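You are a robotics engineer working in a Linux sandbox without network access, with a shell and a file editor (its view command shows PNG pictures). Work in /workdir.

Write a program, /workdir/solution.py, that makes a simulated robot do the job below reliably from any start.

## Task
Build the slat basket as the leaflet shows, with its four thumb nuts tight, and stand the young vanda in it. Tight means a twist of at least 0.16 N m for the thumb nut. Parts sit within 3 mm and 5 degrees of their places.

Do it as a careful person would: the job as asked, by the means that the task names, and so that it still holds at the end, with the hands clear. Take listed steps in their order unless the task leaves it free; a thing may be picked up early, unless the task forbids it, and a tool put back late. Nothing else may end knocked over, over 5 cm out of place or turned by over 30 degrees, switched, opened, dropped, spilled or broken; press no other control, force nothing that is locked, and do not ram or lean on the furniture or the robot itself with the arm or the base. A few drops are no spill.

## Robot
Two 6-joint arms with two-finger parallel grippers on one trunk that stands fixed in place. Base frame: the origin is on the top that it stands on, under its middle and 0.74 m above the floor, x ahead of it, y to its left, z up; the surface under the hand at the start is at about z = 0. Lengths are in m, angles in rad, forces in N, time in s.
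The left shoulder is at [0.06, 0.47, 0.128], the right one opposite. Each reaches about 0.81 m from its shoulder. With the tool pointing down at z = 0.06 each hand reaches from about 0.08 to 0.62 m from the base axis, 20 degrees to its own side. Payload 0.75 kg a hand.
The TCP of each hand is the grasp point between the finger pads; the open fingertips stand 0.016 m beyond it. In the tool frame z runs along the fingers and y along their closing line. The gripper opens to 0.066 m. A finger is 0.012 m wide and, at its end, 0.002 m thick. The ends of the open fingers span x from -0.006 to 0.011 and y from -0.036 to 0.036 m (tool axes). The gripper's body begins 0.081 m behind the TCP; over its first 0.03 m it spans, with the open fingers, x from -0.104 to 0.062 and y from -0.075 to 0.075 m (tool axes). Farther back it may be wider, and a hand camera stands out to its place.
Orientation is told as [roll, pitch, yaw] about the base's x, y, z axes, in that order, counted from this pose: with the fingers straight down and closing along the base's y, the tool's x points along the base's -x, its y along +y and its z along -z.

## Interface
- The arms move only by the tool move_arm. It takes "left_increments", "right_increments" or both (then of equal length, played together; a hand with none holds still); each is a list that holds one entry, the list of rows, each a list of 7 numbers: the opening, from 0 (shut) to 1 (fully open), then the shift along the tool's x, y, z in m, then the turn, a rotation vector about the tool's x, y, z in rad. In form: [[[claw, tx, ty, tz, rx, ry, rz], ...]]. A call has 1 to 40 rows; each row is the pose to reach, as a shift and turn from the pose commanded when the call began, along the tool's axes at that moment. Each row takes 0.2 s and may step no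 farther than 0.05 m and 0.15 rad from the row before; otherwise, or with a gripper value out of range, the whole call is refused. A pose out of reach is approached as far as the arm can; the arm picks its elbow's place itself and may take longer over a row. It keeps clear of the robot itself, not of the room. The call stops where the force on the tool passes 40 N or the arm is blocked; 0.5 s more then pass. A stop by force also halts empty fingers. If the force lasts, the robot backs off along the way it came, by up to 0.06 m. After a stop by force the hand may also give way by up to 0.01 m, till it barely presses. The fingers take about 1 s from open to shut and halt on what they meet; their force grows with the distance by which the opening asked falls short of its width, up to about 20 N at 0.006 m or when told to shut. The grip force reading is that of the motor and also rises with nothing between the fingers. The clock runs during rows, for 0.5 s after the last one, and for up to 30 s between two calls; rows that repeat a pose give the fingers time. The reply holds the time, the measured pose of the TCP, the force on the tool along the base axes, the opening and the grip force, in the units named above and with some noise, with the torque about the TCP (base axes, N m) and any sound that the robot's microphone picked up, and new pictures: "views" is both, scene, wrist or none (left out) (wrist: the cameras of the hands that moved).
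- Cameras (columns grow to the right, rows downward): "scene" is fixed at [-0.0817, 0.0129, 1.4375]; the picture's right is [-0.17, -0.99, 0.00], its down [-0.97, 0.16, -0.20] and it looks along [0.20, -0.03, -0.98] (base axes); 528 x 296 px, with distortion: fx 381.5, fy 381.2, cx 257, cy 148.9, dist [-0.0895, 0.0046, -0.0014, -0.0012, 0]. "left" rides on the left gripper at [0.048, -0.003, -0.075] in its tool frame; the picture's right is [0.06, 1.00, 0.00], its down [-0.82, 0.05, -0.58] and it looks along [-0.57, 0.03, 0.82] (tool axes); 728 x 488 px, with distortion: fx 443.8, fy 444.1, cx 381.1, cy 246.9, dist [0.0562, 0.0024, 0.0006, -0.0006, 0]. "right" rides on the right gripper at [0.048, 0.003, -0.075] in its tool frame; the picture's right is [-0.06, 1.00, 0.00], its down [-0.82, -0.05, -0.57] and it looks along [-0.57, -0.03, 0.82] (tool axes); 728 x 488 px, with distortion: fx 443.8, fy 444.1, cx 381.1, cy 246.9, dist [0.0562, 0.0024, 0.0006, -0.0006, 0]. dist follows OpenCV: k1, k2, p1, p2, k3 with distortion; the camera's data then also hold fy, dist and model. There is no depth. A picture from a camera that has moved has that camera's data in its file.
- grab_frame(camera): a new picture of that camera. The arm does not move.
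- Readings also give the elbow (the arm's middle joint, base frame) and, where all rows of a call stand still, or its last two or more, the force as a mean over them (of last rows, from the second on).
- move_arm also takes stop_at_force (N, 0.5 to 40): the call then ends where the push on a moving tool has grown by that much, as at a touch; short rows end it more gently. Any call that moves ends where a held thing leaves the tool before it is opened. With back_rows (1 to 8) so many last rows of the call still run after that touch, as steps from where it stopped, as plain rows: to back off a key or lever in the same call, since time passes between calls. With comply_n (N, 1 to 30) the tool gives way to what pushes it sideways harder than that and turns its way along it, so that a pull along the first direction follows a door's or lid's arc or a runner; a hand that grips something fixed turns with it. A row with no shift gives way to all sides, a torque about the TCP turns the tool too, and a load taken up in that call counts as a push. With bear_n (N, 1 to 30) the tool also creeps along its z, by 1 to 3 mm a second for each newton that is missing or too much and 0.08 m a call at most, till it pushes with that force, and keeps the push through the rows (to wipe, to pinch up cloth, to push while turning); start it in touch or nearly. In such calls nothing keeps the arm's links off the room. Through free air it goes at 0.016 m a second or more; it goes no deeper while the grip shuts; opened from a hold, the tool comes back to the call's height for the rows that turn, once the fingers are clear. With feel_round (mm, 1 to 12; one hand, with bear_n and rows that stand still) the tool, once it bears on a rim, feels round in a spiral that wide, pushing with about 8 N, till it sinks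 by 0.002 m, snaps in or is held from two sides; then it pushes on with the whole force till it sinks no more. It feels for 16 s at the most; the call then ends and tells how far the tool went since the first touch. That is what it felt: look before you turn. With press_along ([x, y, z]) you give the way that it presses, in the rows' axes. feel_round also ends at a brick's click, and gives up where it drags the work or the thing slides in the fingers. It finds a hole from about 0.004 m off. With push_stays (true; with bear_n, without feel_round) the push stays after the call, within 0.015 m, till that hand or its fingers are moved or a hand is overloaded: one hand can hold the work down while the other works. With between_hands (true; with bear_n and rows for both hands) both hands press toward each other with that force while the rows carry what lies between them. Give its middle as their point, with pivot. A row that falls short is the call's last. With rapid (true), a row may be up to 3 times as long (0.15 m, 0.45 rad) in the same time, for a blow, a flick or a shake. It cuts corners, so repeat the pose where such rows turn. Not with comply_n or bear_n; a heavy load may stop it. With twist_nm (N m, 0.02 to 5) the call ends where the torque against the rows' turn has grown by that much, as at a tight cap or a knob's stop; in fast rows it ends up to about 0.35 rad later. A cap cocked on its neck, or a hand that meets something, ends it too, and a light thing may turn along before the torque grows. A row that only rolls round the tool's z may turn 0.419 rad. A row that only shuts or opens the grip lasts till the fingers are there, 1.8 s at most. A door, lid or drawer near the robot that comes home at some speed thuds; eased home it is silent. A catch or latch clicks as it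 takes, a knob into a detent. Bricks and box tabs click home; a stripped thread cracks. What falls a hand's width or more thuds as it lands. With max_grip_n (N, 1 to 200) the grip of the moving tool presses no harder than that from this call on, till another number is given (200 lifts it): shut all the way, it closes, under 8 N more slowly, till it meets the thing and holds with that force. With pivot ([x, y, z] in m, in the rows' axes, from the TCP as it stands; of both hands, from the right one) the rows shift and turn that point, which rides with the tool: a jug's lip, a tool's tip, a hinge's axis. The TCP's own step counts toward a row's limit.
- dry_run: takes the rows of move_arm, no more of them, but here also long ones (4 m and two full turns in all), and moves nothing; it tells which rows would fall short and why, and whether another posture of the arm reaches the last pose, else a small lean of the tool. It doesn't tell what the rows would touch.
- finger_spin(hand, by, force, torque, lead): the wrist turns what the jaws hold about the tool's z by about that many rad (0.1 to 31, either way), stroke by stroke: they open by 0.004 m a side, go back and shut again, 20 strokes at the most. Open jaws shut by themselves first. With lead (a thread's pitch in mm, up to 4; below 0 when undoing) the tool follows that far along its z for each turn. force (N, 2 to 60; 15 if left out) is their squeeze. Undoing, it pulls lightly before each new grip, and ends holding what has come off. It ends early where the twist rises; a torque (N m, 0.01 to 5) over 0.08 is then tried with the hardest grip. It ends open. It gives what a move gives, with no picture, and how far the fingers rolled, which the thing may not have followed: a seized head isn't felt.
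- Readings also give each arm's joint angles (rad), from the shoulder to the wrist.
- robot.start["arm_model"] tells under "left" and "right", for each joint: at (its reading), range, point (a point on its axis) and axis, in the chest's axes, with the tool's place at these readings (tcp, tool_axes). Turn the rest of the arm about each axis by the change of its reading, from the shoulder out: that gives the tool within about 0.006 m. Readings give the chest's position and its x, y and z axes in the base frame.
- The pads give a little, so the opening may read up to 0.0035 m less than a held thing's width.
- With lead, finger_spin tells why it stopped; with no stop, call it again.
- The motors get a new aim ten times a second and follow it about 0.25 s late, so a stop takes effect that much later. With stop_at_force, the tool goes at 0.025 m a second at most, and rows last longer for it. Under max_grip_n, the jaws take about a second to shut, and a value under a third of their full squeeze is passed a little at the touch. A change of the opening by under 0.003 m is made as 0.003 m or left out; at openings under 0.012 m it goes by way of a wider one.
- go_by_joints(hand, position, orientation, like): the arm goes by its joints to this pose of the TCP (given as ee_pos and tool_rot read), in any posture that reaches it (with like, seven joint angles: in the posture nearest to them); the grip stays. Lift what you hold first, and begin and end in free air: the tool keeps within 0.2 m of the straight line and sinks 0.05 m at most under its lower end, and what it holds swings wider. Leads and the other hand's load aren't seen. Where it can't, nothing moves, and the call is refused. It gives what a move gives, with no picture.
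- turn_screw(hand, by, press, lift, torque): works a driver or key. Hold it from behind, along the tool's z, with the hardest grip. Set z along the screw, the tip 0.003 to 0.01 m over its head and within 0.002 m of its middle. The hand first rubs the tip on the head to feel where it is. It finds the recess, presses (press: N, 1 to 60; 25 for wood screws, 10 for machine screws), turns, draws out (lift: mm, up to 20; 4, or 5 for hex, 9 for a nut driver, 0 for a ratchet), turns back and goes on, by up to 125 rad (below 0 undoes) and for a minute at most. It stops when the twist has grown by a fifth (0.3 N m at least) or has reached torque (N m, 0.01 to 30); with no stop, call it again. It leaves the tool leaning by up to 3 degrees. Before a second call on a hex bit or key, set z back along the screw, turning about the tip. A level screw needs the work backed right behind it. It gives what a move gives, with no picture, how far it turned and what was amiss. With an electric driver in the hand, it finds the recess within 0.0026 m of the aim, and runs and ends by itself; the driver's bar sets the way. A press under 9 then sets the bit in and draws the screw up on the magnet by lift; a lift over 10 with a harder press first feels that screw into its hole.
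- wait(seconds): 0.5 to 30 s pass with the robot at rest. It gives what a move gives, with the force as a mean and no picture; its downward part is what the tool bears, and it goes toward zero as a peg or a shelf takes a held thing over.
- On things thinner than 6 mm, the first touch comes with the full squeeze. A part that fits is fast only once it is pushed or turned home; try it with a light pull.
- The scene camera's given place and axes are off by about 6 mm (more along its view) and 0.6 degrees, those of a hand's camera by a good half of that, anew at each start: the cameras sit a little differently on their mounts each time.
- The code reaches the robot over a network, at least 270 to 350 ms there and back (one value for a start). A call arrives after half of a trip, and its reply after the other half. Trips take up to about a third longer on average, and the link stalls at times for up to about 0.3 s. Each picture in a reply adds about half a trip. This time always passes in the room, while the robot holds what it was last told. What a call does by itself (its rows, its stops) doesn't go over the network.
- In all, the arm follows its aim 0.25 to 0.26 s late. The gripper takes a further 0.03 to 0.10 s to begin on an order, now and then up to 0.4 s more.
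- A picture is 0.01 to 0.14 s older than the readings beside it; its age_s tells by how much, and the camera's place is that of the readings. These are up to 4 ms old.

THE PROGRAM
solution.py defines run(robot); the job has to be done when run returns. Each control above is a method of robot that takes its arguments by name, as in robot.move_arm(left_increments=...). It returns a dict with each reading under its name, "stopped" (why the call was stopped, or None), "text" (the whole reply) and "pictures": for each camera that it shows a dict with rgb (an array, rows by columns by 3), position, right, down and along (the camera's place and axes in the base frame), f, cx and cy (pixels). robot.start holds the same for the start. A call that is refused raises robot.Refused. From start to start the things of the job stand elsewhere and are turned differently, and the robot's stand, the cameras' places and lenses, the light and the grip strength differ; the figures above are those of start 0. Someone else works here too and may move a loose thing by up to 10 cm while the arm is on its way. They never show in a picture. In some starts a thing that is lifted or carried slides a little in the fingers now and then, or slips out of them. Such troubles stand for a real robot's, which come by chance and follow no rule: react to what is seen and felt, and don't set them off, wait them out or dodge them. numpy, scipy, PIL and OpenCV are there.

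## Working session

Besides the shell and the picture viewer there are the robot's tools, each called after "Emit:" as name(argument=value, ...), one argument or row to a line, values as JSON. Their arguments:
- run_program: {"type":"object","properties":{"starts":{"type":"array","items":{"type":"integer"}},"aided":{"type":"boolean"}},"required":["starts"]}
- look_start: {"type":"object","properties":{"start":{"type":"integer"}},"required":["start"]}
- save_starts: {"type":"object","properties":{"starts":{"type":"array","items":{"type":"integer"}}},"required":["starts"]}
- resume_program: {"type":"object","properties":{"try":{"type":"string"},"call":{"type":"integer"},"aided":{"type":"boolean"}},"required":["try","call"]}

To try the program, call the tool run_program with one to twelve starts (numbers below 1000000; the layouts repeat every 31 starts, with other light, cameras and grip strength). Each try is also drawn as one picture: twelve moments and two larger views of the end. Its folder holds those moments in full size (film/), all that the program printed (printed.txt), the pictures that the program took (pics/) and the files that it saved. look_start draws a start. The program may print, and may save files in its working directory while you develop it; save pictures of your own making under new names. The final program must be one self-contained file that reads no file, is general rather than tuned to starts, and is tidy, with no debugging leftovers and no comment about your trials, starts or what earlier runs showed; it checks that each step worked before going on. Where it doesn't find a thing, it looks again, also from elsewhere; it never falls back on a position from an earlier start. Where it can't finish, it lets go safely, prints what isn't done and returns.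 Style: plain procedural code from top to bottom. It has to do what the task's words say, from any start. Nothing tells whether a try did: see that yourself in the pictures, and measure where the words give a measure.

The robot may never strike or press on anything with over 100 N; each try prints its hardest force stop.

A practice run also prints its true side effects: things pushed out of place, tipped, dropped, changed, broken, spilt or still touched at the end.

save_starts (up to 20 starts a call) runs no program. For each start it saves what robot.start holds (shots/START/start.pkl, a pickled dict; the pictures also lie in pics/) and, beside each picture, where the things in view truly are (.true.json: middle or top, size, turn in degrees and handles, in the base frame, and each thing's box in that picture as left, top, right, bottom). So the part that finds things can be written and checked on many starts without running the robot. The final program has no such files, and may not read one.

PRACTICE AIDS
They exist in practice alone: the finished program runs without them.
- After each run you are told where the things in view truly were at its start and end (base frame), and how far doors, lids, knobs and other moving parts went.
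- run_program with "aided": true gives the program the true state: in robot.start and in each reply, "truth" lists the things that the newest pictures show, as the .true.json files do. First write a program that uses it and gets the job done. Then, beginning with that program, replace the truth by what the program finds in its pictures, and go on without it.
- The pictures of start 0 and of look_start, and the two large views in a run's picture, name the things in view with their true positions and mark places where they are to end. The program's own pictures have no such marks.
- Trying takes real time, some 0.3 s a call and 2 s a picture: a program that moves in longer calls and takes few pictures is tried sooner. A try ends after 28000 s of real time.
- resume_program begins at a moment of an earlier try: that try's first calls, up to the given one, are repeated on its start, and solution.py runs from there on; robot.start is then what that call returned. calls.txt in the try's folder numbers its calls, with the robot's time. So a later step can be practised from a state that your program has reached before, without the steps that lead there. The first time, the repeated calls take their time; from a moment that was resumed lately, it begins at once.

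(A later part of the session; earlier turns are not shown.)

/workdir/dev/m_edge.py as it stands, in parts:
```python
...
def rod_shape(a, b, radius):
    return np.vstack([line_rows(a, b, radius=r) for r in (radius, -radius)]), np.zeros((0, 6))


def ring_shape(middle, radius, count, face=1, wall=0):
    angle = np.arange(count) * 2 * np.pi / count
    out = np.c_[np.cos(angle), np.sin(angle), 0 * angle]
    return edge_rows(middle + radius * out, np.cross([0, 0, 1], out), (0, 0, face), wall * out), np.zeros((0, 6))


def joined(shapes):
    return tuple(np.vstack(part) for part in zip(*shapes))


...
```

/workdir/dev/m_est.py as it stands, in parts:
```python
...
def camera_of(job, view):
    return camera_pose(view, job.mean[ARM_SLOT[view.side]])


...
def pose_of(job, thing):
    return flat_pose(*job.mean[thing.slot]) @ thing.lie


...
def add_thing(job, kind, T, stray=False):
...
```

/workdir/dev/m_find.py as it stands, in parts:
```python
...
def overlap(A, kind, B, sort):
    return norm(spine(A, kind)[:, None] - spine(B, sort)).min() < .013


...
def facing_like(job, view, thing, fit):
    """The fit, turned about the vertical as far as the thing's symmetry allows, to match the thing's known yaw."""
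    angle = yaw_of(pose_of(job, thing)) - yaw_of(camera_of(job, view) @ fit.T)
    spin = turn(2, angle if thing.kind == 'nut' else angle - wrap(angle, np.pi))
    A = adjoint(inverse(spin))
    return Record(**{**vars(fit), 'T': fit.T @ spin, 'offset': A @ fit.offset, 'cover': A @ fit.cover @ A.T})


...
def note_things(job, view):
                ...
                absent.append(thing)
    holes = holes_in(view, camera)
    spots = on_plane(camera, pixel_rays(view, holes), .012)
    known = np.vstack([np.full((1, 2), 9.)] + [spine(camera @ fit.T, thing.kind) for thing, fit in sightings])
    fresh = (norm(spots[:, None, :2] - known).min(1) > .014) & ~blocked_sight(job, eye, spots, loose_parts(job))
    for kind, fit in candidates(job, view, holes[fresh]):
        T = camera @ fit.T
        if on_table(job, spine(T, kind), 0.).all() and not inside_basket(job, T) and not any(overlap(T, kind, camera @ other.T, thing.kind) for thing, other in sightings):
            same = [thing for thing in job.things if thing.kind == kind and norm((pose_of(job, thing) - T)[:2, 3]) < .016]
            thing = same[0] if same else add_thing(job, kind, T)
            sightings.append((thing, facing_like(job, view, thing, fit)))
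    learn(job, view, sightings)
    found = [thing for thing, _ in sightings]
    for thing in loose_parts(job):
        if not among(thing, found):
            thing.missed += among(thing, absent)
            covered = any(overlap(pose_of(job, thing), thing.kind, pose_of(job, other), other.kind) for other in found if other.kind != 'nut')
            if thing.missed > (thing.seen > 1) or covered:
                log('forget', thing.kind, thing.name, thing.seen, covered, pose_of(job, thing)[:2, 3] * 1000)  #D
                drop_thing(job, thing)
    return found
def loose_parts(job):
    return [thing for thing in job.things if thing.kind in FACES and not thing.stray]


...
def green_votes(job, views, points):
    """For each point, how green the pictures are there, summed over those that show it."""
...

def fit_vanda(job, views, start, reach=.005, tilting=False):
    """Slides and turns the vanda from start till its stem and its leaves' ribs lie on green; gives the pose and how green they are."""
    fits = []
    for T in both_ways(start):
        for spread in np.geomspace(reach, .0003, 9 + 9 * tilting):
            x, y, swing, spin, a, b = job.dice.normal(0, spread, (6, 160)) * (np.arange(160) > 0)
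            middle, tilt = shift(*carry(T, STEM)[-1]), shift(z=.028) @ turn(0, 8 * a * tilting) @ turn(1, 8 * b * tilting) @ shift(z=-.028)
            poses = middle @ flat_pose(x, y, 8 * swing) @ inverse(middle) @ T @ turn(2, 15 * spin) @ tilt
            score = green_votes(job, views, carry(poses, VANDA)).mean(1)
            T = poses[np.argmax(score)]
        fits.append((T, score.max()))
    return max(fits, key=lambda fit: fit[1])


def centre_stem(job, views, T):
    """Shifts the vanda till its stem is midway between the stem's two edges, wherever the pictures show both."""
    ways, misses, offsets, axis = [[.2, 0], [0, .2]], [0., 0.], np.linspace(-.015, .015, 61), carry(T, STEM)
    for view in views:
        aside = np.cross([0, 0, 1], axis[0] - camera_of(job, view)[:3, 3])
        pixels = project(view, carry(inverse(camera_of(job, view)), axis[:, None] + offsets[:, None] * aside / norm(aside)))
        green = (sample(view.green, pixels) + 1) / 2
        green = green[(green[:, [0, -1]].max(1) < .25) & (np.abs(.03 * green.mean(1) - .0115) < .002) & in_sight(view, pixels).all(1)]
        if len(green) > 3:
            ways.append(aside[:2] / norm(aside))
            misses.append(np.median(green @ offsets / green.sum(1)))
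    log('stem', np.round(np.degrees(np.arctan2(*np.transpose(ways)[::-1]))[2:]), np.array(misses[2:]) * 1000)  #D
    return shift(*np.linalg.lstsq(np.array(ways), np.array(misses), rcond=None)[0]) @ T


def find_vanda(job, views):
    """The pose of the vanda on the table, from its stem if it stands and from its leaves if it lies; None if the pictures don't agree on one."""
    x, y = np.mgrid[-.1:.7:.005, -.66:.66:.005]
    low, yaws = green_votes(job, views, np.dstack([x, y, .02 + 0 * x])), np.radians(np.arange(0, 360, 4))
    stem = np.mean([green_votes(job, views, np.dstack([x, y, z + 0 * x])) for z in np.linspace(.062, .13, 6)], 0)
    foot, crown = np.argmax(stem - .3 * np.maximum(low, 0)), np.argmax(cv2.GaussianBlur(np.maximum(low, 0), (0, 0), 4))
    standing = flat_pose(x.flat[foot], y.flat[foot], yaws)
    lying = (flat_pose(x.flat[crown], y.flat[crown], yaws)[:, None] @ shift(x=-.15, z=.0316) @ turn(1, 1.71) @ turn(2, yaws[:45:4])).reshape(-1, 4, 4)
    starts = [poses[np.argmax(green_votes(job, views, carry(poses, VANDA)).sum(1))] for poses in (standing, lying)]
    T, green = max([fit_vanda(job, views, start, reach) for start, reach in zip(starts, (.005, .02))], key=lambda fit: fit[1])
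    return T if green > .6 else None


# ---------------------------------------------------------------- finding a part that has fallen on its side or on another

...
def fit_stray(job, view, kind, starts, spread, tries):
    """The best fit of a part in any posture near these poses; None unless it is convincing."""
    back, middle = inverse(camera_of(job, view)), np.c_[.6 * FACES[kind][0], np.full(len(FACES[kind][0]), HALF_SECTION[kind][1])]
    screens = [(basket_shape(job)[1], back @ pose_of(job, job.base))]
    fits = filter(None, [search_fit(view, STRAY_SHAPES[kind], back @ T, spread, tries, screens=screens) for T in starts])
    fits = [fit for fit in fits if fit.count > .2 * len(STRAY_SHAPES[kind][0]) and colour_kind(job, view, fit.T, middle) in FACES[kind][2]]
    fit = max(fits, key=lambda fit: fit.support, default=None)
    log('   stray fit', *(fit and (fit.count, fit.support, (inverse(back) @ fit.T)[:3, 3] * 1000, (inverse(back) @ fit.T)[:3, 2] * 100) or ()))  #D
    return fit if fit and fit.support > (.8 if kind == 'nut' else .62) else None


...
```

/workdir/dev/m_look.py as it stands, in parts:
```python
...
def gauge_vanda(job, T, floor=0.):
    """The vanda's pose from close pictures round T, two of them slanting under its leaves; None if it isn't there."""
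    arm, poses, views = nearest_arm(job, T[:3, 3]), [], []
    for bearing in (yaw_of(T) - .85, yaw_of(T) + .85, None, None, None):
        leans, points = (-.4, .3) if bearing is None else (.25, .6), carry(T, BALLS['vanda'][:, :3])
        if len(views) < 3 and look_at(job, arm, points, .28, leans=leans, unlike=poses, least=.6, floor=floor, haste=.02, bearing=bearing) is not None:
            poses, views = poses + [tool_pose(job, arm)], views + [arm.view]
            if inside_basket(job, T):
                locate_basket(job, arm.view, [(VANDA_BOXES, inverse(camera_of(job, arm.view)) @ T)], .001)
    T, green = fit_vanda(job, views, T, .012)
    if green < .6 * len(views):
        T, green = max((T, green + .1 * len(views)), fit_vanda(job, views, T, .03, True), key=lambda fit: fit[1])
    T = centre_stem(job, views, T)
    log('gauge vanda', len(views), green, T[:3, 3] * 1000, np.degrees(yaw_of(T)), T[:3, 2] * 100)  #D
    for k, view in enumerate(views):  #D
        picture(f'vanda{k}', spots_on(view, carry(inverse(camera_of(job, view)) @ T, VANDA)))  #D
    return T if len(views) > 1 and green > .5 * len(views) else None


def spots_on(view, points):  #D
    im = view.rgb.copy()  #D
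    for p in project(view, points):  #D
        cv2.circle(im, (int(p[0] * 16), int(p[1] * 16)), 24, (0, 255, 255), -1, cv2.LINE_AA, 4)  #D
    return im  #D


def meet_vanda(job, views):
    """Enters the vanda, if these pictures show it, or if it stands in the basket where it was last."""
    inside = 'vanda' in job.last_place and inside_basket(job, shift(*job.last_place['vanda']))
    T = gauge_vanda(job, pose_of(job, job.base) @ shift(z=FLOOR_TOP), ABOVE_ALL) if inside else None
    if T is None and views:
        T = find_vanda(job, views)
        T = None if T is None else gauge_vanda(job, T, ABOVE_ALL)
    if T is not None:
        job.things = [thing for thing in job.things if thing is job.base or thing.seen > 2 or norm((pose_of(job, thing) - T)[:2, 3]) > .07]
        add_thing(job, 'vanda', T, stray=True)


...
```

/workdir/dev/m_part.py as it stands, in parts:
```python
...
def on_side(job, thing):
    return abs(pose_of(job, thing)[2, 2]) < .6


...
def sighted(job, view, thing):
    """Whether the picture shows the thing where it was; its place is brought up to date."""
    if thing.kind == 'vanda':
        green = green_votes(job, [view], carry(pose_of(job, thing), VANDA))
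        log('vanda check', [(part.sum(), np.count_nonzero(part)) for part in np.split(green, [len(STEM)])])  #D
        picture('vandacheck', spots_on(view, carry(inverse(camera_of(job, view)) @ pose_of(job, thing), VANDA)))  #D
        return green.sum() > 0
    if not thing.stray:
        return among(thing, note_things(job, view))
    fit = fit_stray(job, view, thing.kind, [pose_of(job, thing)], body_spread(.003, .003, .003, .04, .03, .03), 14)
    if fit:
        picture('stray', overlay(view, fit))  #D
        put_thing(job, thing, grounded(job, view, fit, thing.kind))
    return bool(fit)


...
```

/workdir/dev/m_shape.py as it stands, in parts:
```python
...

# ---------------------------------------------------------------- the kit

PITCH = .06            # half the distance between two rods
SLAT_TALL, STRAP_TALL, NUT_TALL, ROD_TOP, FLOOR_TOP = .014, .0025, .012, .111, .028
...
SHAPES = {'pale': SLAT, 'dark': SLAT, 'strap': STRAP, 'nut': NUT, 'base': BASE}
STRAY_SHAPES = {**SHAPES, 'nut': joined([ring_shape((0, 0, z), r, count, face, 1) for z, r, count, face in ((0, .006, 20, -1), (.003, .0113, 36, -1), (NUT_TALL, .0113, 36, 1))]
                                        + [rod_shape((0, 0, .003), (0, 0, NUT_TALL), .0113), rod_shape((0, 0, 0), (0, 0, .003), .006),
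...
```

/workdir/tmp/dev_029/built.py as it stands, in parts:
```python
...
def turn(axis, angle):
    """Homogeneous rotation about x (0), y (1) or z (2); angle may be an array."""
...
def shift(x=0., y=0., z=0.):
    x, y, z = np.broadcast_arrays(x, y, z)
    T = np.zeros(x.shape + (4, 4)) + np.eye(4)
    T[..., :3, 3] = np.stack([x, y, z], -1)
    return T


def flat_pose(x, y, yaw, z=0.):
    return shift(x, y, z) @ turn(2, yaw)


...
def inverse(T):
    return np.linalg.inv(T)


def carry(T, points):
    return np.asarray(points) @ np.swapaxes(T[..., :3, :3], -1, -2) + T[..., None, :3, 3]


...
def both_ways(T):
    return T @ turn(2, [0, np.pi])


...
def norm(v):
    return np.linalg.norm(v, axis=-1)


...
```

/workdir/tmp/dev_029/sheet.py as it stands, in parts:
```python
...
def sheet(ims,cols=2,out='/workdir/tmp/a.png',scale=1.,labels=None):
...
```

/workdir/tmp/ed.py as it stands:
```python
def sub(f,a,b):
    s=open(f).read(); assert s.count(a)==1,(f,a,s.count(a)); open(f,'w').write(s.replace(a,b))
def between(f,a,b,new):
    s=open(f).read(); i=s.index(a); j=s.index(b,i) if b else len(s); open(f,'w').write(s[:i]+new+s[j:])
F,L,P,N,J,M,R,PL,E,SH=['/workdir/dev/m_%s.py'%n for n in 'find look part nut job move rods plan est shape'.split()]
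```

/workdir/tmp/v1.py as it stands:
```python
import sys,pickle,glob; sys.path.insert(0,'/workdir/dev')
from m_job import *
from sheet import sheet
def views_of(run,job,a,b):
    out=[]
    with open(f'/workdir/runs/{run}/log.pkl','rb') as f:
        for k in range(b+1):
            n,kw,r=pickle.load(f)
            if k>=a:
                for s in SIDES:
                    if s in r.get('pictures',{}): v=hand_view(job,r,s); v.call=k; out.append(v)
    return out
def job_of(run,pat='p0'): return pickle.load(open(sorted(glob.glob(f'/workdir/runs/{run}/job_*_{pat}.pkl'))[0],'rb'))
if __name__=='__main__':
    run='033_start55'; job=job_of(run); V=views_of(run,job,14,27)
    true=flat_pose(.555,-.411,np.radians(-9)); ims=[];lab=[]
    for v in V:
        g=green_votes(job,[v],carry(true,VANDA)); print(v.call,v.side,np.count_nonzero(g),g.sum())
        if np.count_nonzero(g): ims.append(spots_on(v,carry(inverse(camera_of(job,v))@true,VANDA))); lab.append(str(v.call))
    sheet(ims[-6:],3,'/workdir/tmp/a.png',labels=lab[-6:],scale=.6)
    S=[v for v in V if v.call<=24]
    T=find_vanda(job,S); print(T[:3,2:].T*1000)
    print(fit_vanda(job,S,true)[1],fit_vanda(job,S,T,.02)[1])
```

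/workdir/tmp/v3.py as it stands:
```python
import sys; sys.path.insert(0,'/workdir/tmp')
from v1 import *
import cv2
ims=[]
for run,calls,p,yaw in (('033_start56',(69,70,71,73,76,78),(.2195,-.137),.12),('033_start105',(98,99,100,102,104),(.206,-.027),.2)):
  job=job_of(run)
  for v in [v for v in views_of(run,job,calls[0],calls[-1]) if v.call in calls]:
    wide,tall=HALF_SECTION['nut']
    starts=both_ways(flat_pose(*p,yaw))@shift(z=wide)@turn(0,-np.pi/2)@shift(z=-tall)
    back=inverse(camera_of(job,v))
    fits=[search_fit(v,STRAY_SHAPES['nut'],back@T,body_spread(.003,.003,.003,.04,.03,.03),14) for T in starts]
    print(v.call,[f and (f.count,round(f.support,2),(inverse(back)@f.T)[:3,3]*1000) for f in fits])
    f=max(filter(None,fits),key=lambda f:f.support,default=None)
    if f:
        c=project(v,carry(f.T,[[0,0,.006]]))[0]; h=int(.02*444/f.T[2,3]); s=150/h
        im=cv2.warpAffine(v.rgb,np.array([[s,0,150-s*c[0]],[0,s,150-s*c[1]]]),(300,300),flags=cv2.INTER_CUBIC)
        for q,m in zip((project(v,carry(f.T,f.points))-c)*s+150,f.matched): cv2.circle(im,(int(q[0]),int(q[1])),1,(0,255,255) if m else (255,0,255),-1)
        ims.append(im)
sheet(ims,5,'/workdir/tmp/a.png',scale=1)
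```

View /workdir/tmp/a.png

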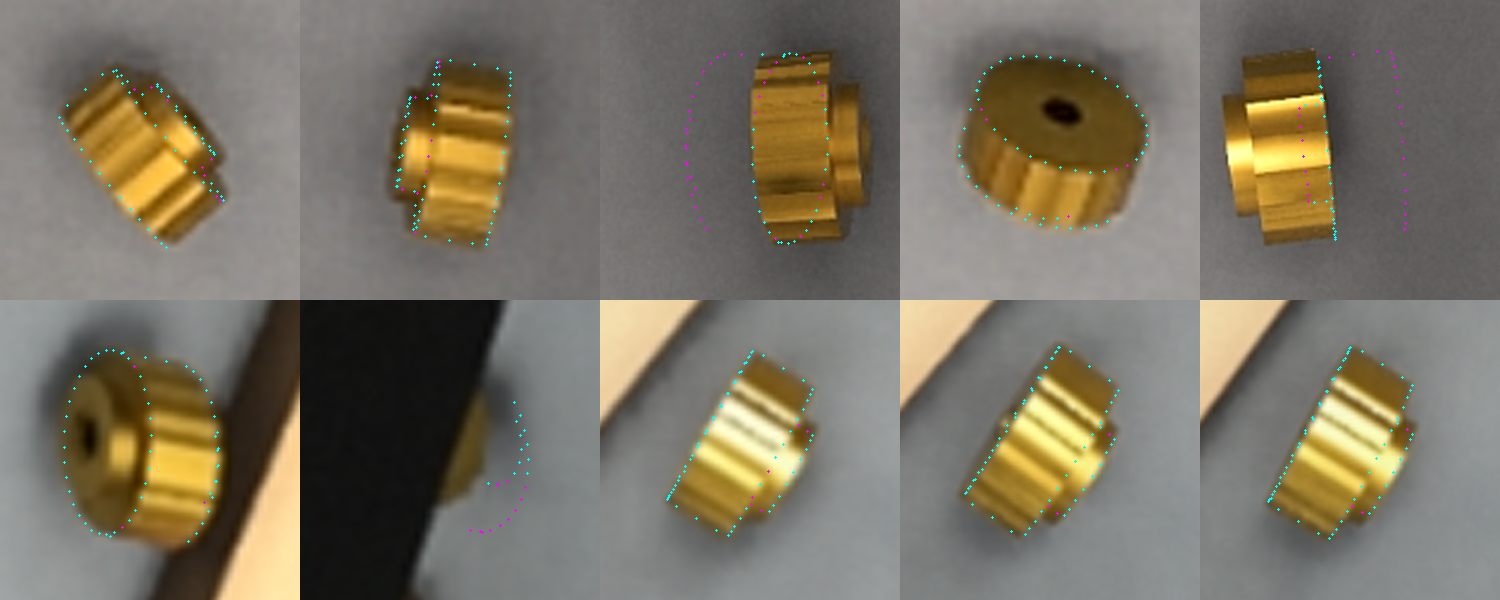

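```bash
cd /workdir; python3 - <<'E'
import sys; sys.path.insert(0,'/workdir/tmp')
from ed import *
between(SH,"STRAY_SHAPES =","\n\n# ------","""WHOLE_NUT = (joined([part for low, high, r in ((0, .003, .0072), (.003, NUT_TALL, .0113))
                     for part in (ring_shape((0, 0, low), r, 28, -1, 1), rod_shape((0, 0, low), (0, 0, high), r))] + [ring_shape((0, 0, NUT_TALL), .0113, 36, 1, 1)])[0],
             np.array([[0, 0, .0075, .0085, .0085, .0044], [0, 0, .002, .0054, .0054, .002]]))
STRAY_SHAPES = {**SHAPES, 'nut': WHOLE_NUT}""")
sub(P,"""    fit = fit_stray(job, view, thing.kind, [pose_of(job, thing)], body_spread""","""    starts = pose_of(job, thing) @ shift(z=NUT_TALL / 2) @ turn(1, [0, np.pi] if thing.kind == 'nut' else [0]) @ shift(z=-NUT_TALL / 2)
    fit = fit_stray(job, view, thing.kind, starts, body_spread""")
sub(F,"fit = max(fits, key=lambda fit: fit.support, default=None)\n    log('   stray","fit = max(fits, key=lambda fit: fit.support * fit.count ** .2, default=None)\n    log('   stray")
sub(F,"(.8 if kind == 'nut' else .62)","(.72 if kind == 'nut' else .62)")
between(F,"def fit_vanda(","def centre_stem(",'''def vanda_score(job, views, poses):
    """How green the pictures are on the stem and the leaves' ribs. Lying, the leaves show edge on: then the stem counts, and that it ends at the roots."""
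    if poses[0, 2, 2] > .6:
        return green_votes(job, views, carry(poses, VANDA)).mean(1)
    votes = green_votes(job, views, carry(poses, np.linspace([0, 0, .03], [0, 0, .17], 29)))
    return .8 * votes[:, 6:].mean(1) - .3 * np.maximum(votes[:, :5] + len(views) / 2, 0).mean(1)


def fit_vanda(job, views, start, reach=.005, tilting=False):
    """Slides and turns the vanda from start till it lies on green; gives the pose and how green that is."""
    fits = []
    for T in both_ways(start):
        for spread in np.geomspace(reach, .0003, 9 + 9 * tilting):
            x, y, swing, spin, a, b = job.dice.normal(0, spread, (6, 160)) * (np.arange(160) > 0)
            middle, tilt = shift(*carry(T, STEM)[-1]), shift(z=.028) @ turn(0, 8 * a * tilting) @ turn(1, 8 * b * tilting) @ shift(z=-.028)
            poses = middle @ flat_pose(x, y, 8 * swing) @ inverse(middle) @ T @ turn(2, 15 * spin * (T[2, 2] > .6)) @ tilt
            score = vanda_score(job, views, poses)
            T = poses[np.argmax(score)]
        fits.append((T, score.max()))
    return max(fits, key=lambda fit: fit[1])


''')
between(F,"def find_vanda(","# ---------------------------------------------------------------- finding a part that",'''def find_vanda(job, views):
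    """The likeliest pose of the vanda on the table and how green that is; once it has been handled it may lie."""
    x, y = np.mgrid[-.1:.7:.005, -.66:.66:.005]
    low, yaws = green_votes(job, views, np.dstack([x, y, .02 + 0 * x])), np.radians(np.arange(0, 360, 4))
    stem = np.mean([green_votes(job, views, np.dstack([x, y, z + 0 * x])) for z in np.linspace(.062, .13, 6)], 0)
    foot, crown = np.argmax(stem - .3 * np.maximum(low, 0)), np.argmax(cv2.GaussianBlur(np.maximum(low, 0), (0, 0), 4))
    standing = flat_pose(x.flat[foot], y.flat[foot], yaws)
    lying = flat_pose(x.flat[crown], y.flat[crown], yaws)[:, None] @ shift(x=np.arange(-.17, -.07, .01), z=.0316) @ turn(1, 1.71) @ turn(2, np.pi / 2)
    tries = [(standing, .005)] + [(lying.reshape(-1, 4, 4), .012)] * ('vanda' in job.last_place)
    return max([fit_vanda(job, views, poses[np.argmax(vanda_score(job, views, poses))], reach) for poses, reach in tries], key=lambda fit: fit[1])


''')
sub(L,"""    if green < .6 * len(views):
        T, green = max((T, green + .1 * len(views)), fit_vanda(job, views, T, .03, True), key=lambda fit: fit[1])
""","""    if green < .6 * len(views):
        others = [fit_vanda(job, views, T, .03, True)] + [find_vanda(job, views)]
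        T, green = max((T, green + .1 * len(views)), *others, key=lambda fit: fit[1])
""")
sub(L,"[fit_vanda(job, views, T, .03, True)] + [find_vanda(job, views)]","[fit_vanda(job, views, T, .03, True), find_vanda(job, views)]")
sub(L,"""        T = find_vanda(job, views)
        T = None if T is None else gauge_vanda(job, T, ABOVE_ALL)""","""        T, green = find_vanda(job, views)
        T = gauge_vanda(job, T, ABOVE_ALL) if green > .5 else None""")
sub(P,"        return green.sum() > 0\n","        return green[:len(STEM) if on_side(job, thing) else None].sum() > 0\n")
# a well-known part is not given up for another kind seen once in its very place
sub(F,"""            same = [thing for thing in job.things if thing.kind == kind and norm((pose_of(job, thing) - T)[:2, 3]) < .016]
            thing = same[0] if same else add_thing(job, kind, T)
            sightings.append((thing, facing_like(job, view, thing, fit)))
""","""            same = [thing for thing in job.things if thing.kind == kind and norm((pose_of(job, thing) - T)[:2, 3]) < .016]
            if same or not any(thing.seen > 2 and overlap(pose_of(job, thing), thing.kind, T, kind) and not thing.missed for thing in loose_parts(job)):
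                thing = same[0] if same else add_thing(job, kind, T)
                sightings.append((thing, facing_like(job, view, thing, fit)))
""")
E
sed -i 's/(.2195,-.137)/(.2195,-.126)/' tmp/v3.py; python3 tmp/v3.py | sed 's/np.float64//g; s/array//g'
cat > tmp/v4.py <<'E'
import sys; sys.path.insert(0,'/workdir/tmp')
from v1 import *
ims=[]
for run,a,b in (('033_start56',136,138),('033_start56',139,141),('033_start110',142,144),('033_start110',158,161),('033_start55',25,27),('033_start55',14,24),('033_start56',156,158)):
    job=job_of(run); job.last_place['vanda']=np.zeros(2); V=views_of(run,job,a,b)
    T,g=find_vanda(job,V); print(run,a,len(V),round(g,2),carry(T,[[0,0,.1]])*1000,T[:3,2]*100)
    ims.append(spots_on(V[-1],carry(inverse(camera_of(job,V[-1]))@T,VANDA)))
sheet(ims,4,'/workdir/tmp/a.png',scale=.5)
E
python3 tmp/v4.py
```

```text
69 [(72, (0.67), ([ 223.2, -133.3,    1.7])), (67, (0.94), ([ 218. , -118.8,    9.9]))]
71 [(72, (0.67), ([ 217.1, -133.4,    3.6])), (67, (0.96), ([ 217.2, -118.5,   10.5]))]
73 [(69, (0.62), ([ 220.5, -132.2,   10.4])), (70, (0.86), ([ 218.3, -117.8,   10.1]))]
76 [(83, (0.8), ([ 221.7, -134. ,   13.2])), (68, (0.91), ([ 219. , -117.9,   12.1]))]
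78 [(66, (0.77), ([ 220.9, -132.7,   11.7])), (49, (1.0), ([ 218.5, -118. ,   11.7]))]
98 [(81, (0.9), ([207.5, -31.6,  11.3])), (71, (0.93), ([204.5, -17.1,  11.2]))]
99 [(23, (0.52), ([204.8, -35.7,  13.2])), (14, (0.43), ([198.9, -18.1,   6.6]))]
100 [(66, (0.98), ([208.2, -31.2,   9.9])), (66, (0.79), ([205. , -17. ,   9.5]))]
102 [(65, (0.97), ([208.5, -32.2,   9.2])), (49, (0.65), ([201.8, -21. ,  10.1]))]
104 [(66, (0.98), ([208.1, -31.5,   9.9])), (65, (0.77), ([205.1, -17.3,   9.2]))]
033_start56 136 2 1.19 [[ 252.8 -284.3   17.7]] [ 28.2 -94.9 -13.9]
033_start56 139 3 2.17 [[ 252.2 -276.2   17.7]] [ 23.3 -96.2 -13.9]
033_start110 142 3 1.36 [[210.8  73.   17.7]] [ 99.    3.3 -13.9]
033_start110 158 3 1.94 [[228.   73.1  17.7]] [-98.8  -6.8 -13.9]
033_start55 25 3 2.42 [[ 553.8 -403.4  100. ]] [  0.   0. 100.]
033_start55 14 9 0.91 [[ 591.2 -396.4  100. ]] [  0.   0. 100.]
033_start56 156 2 1.53 [[  95.8 -185.1  100. ]] [  0.   0. 100.]
```

View /workdir/tmp/a.png

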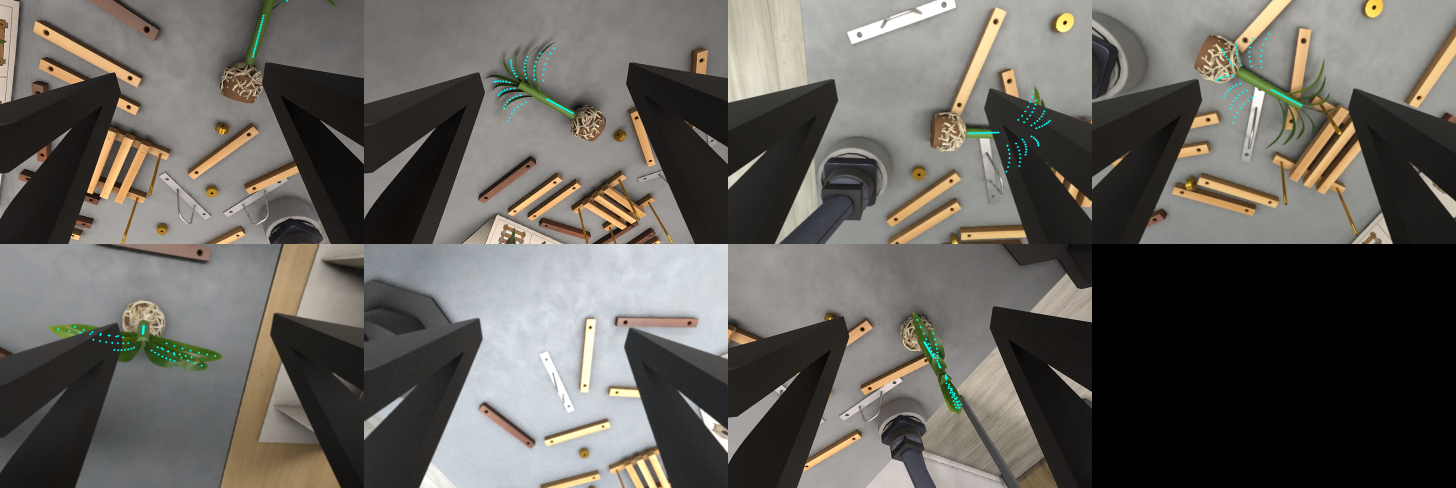

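```bash
cd /workdir; python3 - <<'E'
import sys; sys.path.insert(0,'/workdir/tmp')
from ed import *
between(F,"def vanda_score(","def fit_vanda(",'''def vanda_score(job, views, poses):
    """How green the pictures are on the stem and the leaves' ribs. Lying, the leaves show edge on: then the stem counts most, and that it ends at the roots."""
    whole = green_votes(job, views, carry(poses, VANDA)).mean(1)
    if poses[0, 2, 2] > .6:
        return whole
    votes = green_votes(job, views, carry(poses, np.linspace([0, 0, .03], [0, 0, .17], 29)))
    return .8 * votes[:, 6:].mean(1) - .3 * np.maximum(votes[:, :5] + len(views) / 2, 0).mean(1) + .4 * np.minimum(whole, .1)


''')
E
python3 tmp/v4.py
```

```text
033_start56 136 2 1.23 [[ 252.8 -284.3   17.7]] [ 28.2 -94.9 -13.9]
033_start56 139 3 2.05 [[ 251.7 -274.3   17.7]] [ 23.8 -96.1 -13.9]
033_start110 142 3 1.4 [[210.7  73.1  17.7]] [ 99.    2.6 -13.9]
033_start110 158 3 1.6 [[207.   71.4  17.7]] [ 99.    4.  -13.9]
033_start55 25 3 2.42 [[ 553.8 -403.4  100. ]] [  0.   0. 100.]
033_start55 14 9 0.91 [[ 591.2 -396.4  100. ]] [  0.   0. 100.]
033_start56 156 2 1.53 [[  95.8 -185.1  100. ]] [  0.   0. 100.]
```

```bash
cd /workdir && ls dev tmp | head -120 && wc -l dev/m_*.py && cat tmp/expsol.py && cat dev/exp.py
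```

```text
dev:
__pycache__
build.py
built.py
dbg.py
ds.py
edge.py
ex.py
exp.py
geo.py
kin.py
lab.py
ls.py
m_edge.py
m_est.py
m_find.py
m_job.py
m_kin.py
m_look.py
m_move.py
m_nut.py
m_part.py
m_plan.py
m_rods.py
m_shape.py
rec.py
replay.py
sheet.py
tu.py

tmp:
F.npy
Ts.pkl
a.png
b.png
ba.py
c.png
cal0.pkl
cal12.pkl
cal13.pkl
cal2.pkl
cal3.pkl
cal4.pkl
cal5.pkl
cal7.pkl
cal8.pkl
cal9.pkl
d.png
dev_020
dev_022
dev_026
dev_029
dev_c5a
e.png
e1.py
e2.py
e3.py
e4.py
e5.py
e6.py
ed.py
expsol.py
fing.py
fing2.py
fr.py
job0.pkl
job12.pkl
job13.pkl
job2.pkl
job3.pkl
job4.pkl
job5.pkl
job7.pkl
job8.pkl
job9.pkl
k.py
k2.py
k3.py
labsol.py
lay.py
lf1.py
m1.txt
m2.txt
ma.txt
mb.txt
mock.py
mock2.py
mon.txt
n1.py
n2.py
n3.py
n4.py
ns.pkl
o1
o2
plot.py
r1.txt
r2.txt
s55.py
sc.py
self.pkl
smoke.py
smoke2.py
st.py
t.py
t1.py
t10.py
t11.py
t12.py
t2.py
t20.py
t21.py
t22.py
t23.py
t24.py
t3.py
t30.py
t31.py
t32.py
t33.py
   161 dev/m_edge.py
   163 dev/m_est.py
   384 dev/m_find.py
   137 dev/m_job.py
   126 dev/m_kin.py
   221 dev/m_look.py
   157 dev/m_move.py
   281 dev/m_nut.py
   312 dev/m_part.py
   159 dev/m_plan.py
   149 dev/m_rods.py
    61 dev/m_shape.py
  2311 total
import sys,traceback; sys.path.insert(0,'/workdir/dev')
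import dbg,exp
def run(robot):
    try: exp.run(robot)
    except Exception:
        dbg.log(traceback.format_exc()); print('EXC',traceback.format_exc()[-200:])
from m_job import *
import dbg,m_job,m_nut,glob,os
from rec import Rec
def where(robot):
    """finds the checkpoint whose time matches"""
    for f in sorted(glob.glob(f'/workdir/runs/0*_start*/dbg.txt')):
        for l in open(f):
            w=l.split()
            if len(w)>3 and w[2]=='CHECKPOINT' and abs(float(w[1][:-1])-robot.start['t'])<.6:
                j=pickle.load(open(glob.glob(os.path.dirname(f)+f'/job_{int(w[0]):04d}_*.pkl')[0],'rb'))
                if all(np.abs(a.q-solve_joints(s,read_pose(robot.start,s))).max()<.03 for s,a in j.arms.items()): return f.split('/')[-2],int(w[0])
import pickle
def resumed(robot):
    job=dbg.resume(robot,*where(robot)); take_readings(job,job.robot.start)
    return job
def finish(job):
    build(job)
    for arm in job.arms.values(): put_aside(job,arm); park(job,arm)
def run(robot):
    if robot.start['t']>1: finish(resumed(robot))
    else:
        robot=Rec(robot); dbg.S['robot']=robot; m_job.run(robot)
```

```bash
cd /workdir && cp -r dev tmp/dev_034 && cat tmp/smoke2.py | head -40; timeout 500 python3 tmp/smoke2.py 2>&1 | tail -20; timeout 60 python3 dev/build.py | tail; python3 -m pyflakes dev/built.py 2>&1 | head
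```

```text
# start-up against logged pictures: the arm "goes" where the log went
import sys,pickle; sys.path.insert(0,'/workdir/dev')
import numpy as np, dbg, m_job, m_look
from m_job import *
run='029_start52'
G=[]
with open(f'/workdir/runs/{run}/log.pkl','rb') as f:
    for k in range(22): G.append(pickle.load(f))
class R:
    Refused=type('Refused',(Exception,),{}); n=1; start=G[0][2]
    def __getattr__(s,name):
        def call(**kw):
            s.last=G[s.n][2]; s.n+=1; return s.last
        return call
for m in list(sys.modules.values()):
    if getattr(m,'__name__','').startswith('m_'): m.picture=lambda *a:None
job=begin(R())
def travel(job,arm,q,*a):
    print('travel',arm.side,forward(arm.side,q)[:3,3]*1000)
    r=[g[2] for g in G[6:] if arm.side in g[2].get('pictures',{})]; travel.n+=1
    take_readings(job,r[travel.n%3]); return True
travel.n=0; m_look.travel=travel
print(meet_base(job),job.leaflet)
travel left [158.2 175.1 357.2]
base look left 1004 0.90 [343.2  18.3   5.1]
travel left [289.8  12.5 290.3]
base look left 1002 0.92 [337.4  24.2 -11.6]
travel left [372.7  44.7 315.7]
base look left 1094 0.93 [333.5  16.4   0.4]
travel left [390.3 115.7 300. ]
base look left 1004 0.90 [342.7  17.8   5.1]
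travel right [ 238.9 -139.6  294.9]
base look right 860 0.97 [323.2  50.4   1.1]
travel right [ 425.4 -194.8  268.8]
base look right 1096 0.91 [330.   39.2   0.7]
travel right [ 377.8 -194.5  285.4]
base look right 1076 0.84 [351.1  62.2  29.6]
base [353.2  28.9   0.1] [-1.4  0.6 -0.9  3.8  0.6 -1.4] [ 1.8  1.3 -1.2 -5.6  0.9 -3.3]
leaflet 190.00 6.00 0.79 0.02 7
True [0.2 0. ]
unused local own in handy_shift
unused local turner in plan_press
unused local tip in press_basket
unused local layer in layer_seats
unused local thing in last_seat
unused local grips in clear_corners
unused local extra in clear_corners
unused globals ['layer_seats', 'rod_shape']
twice []
2232 lines
python3.13: No module named pyflakes
```

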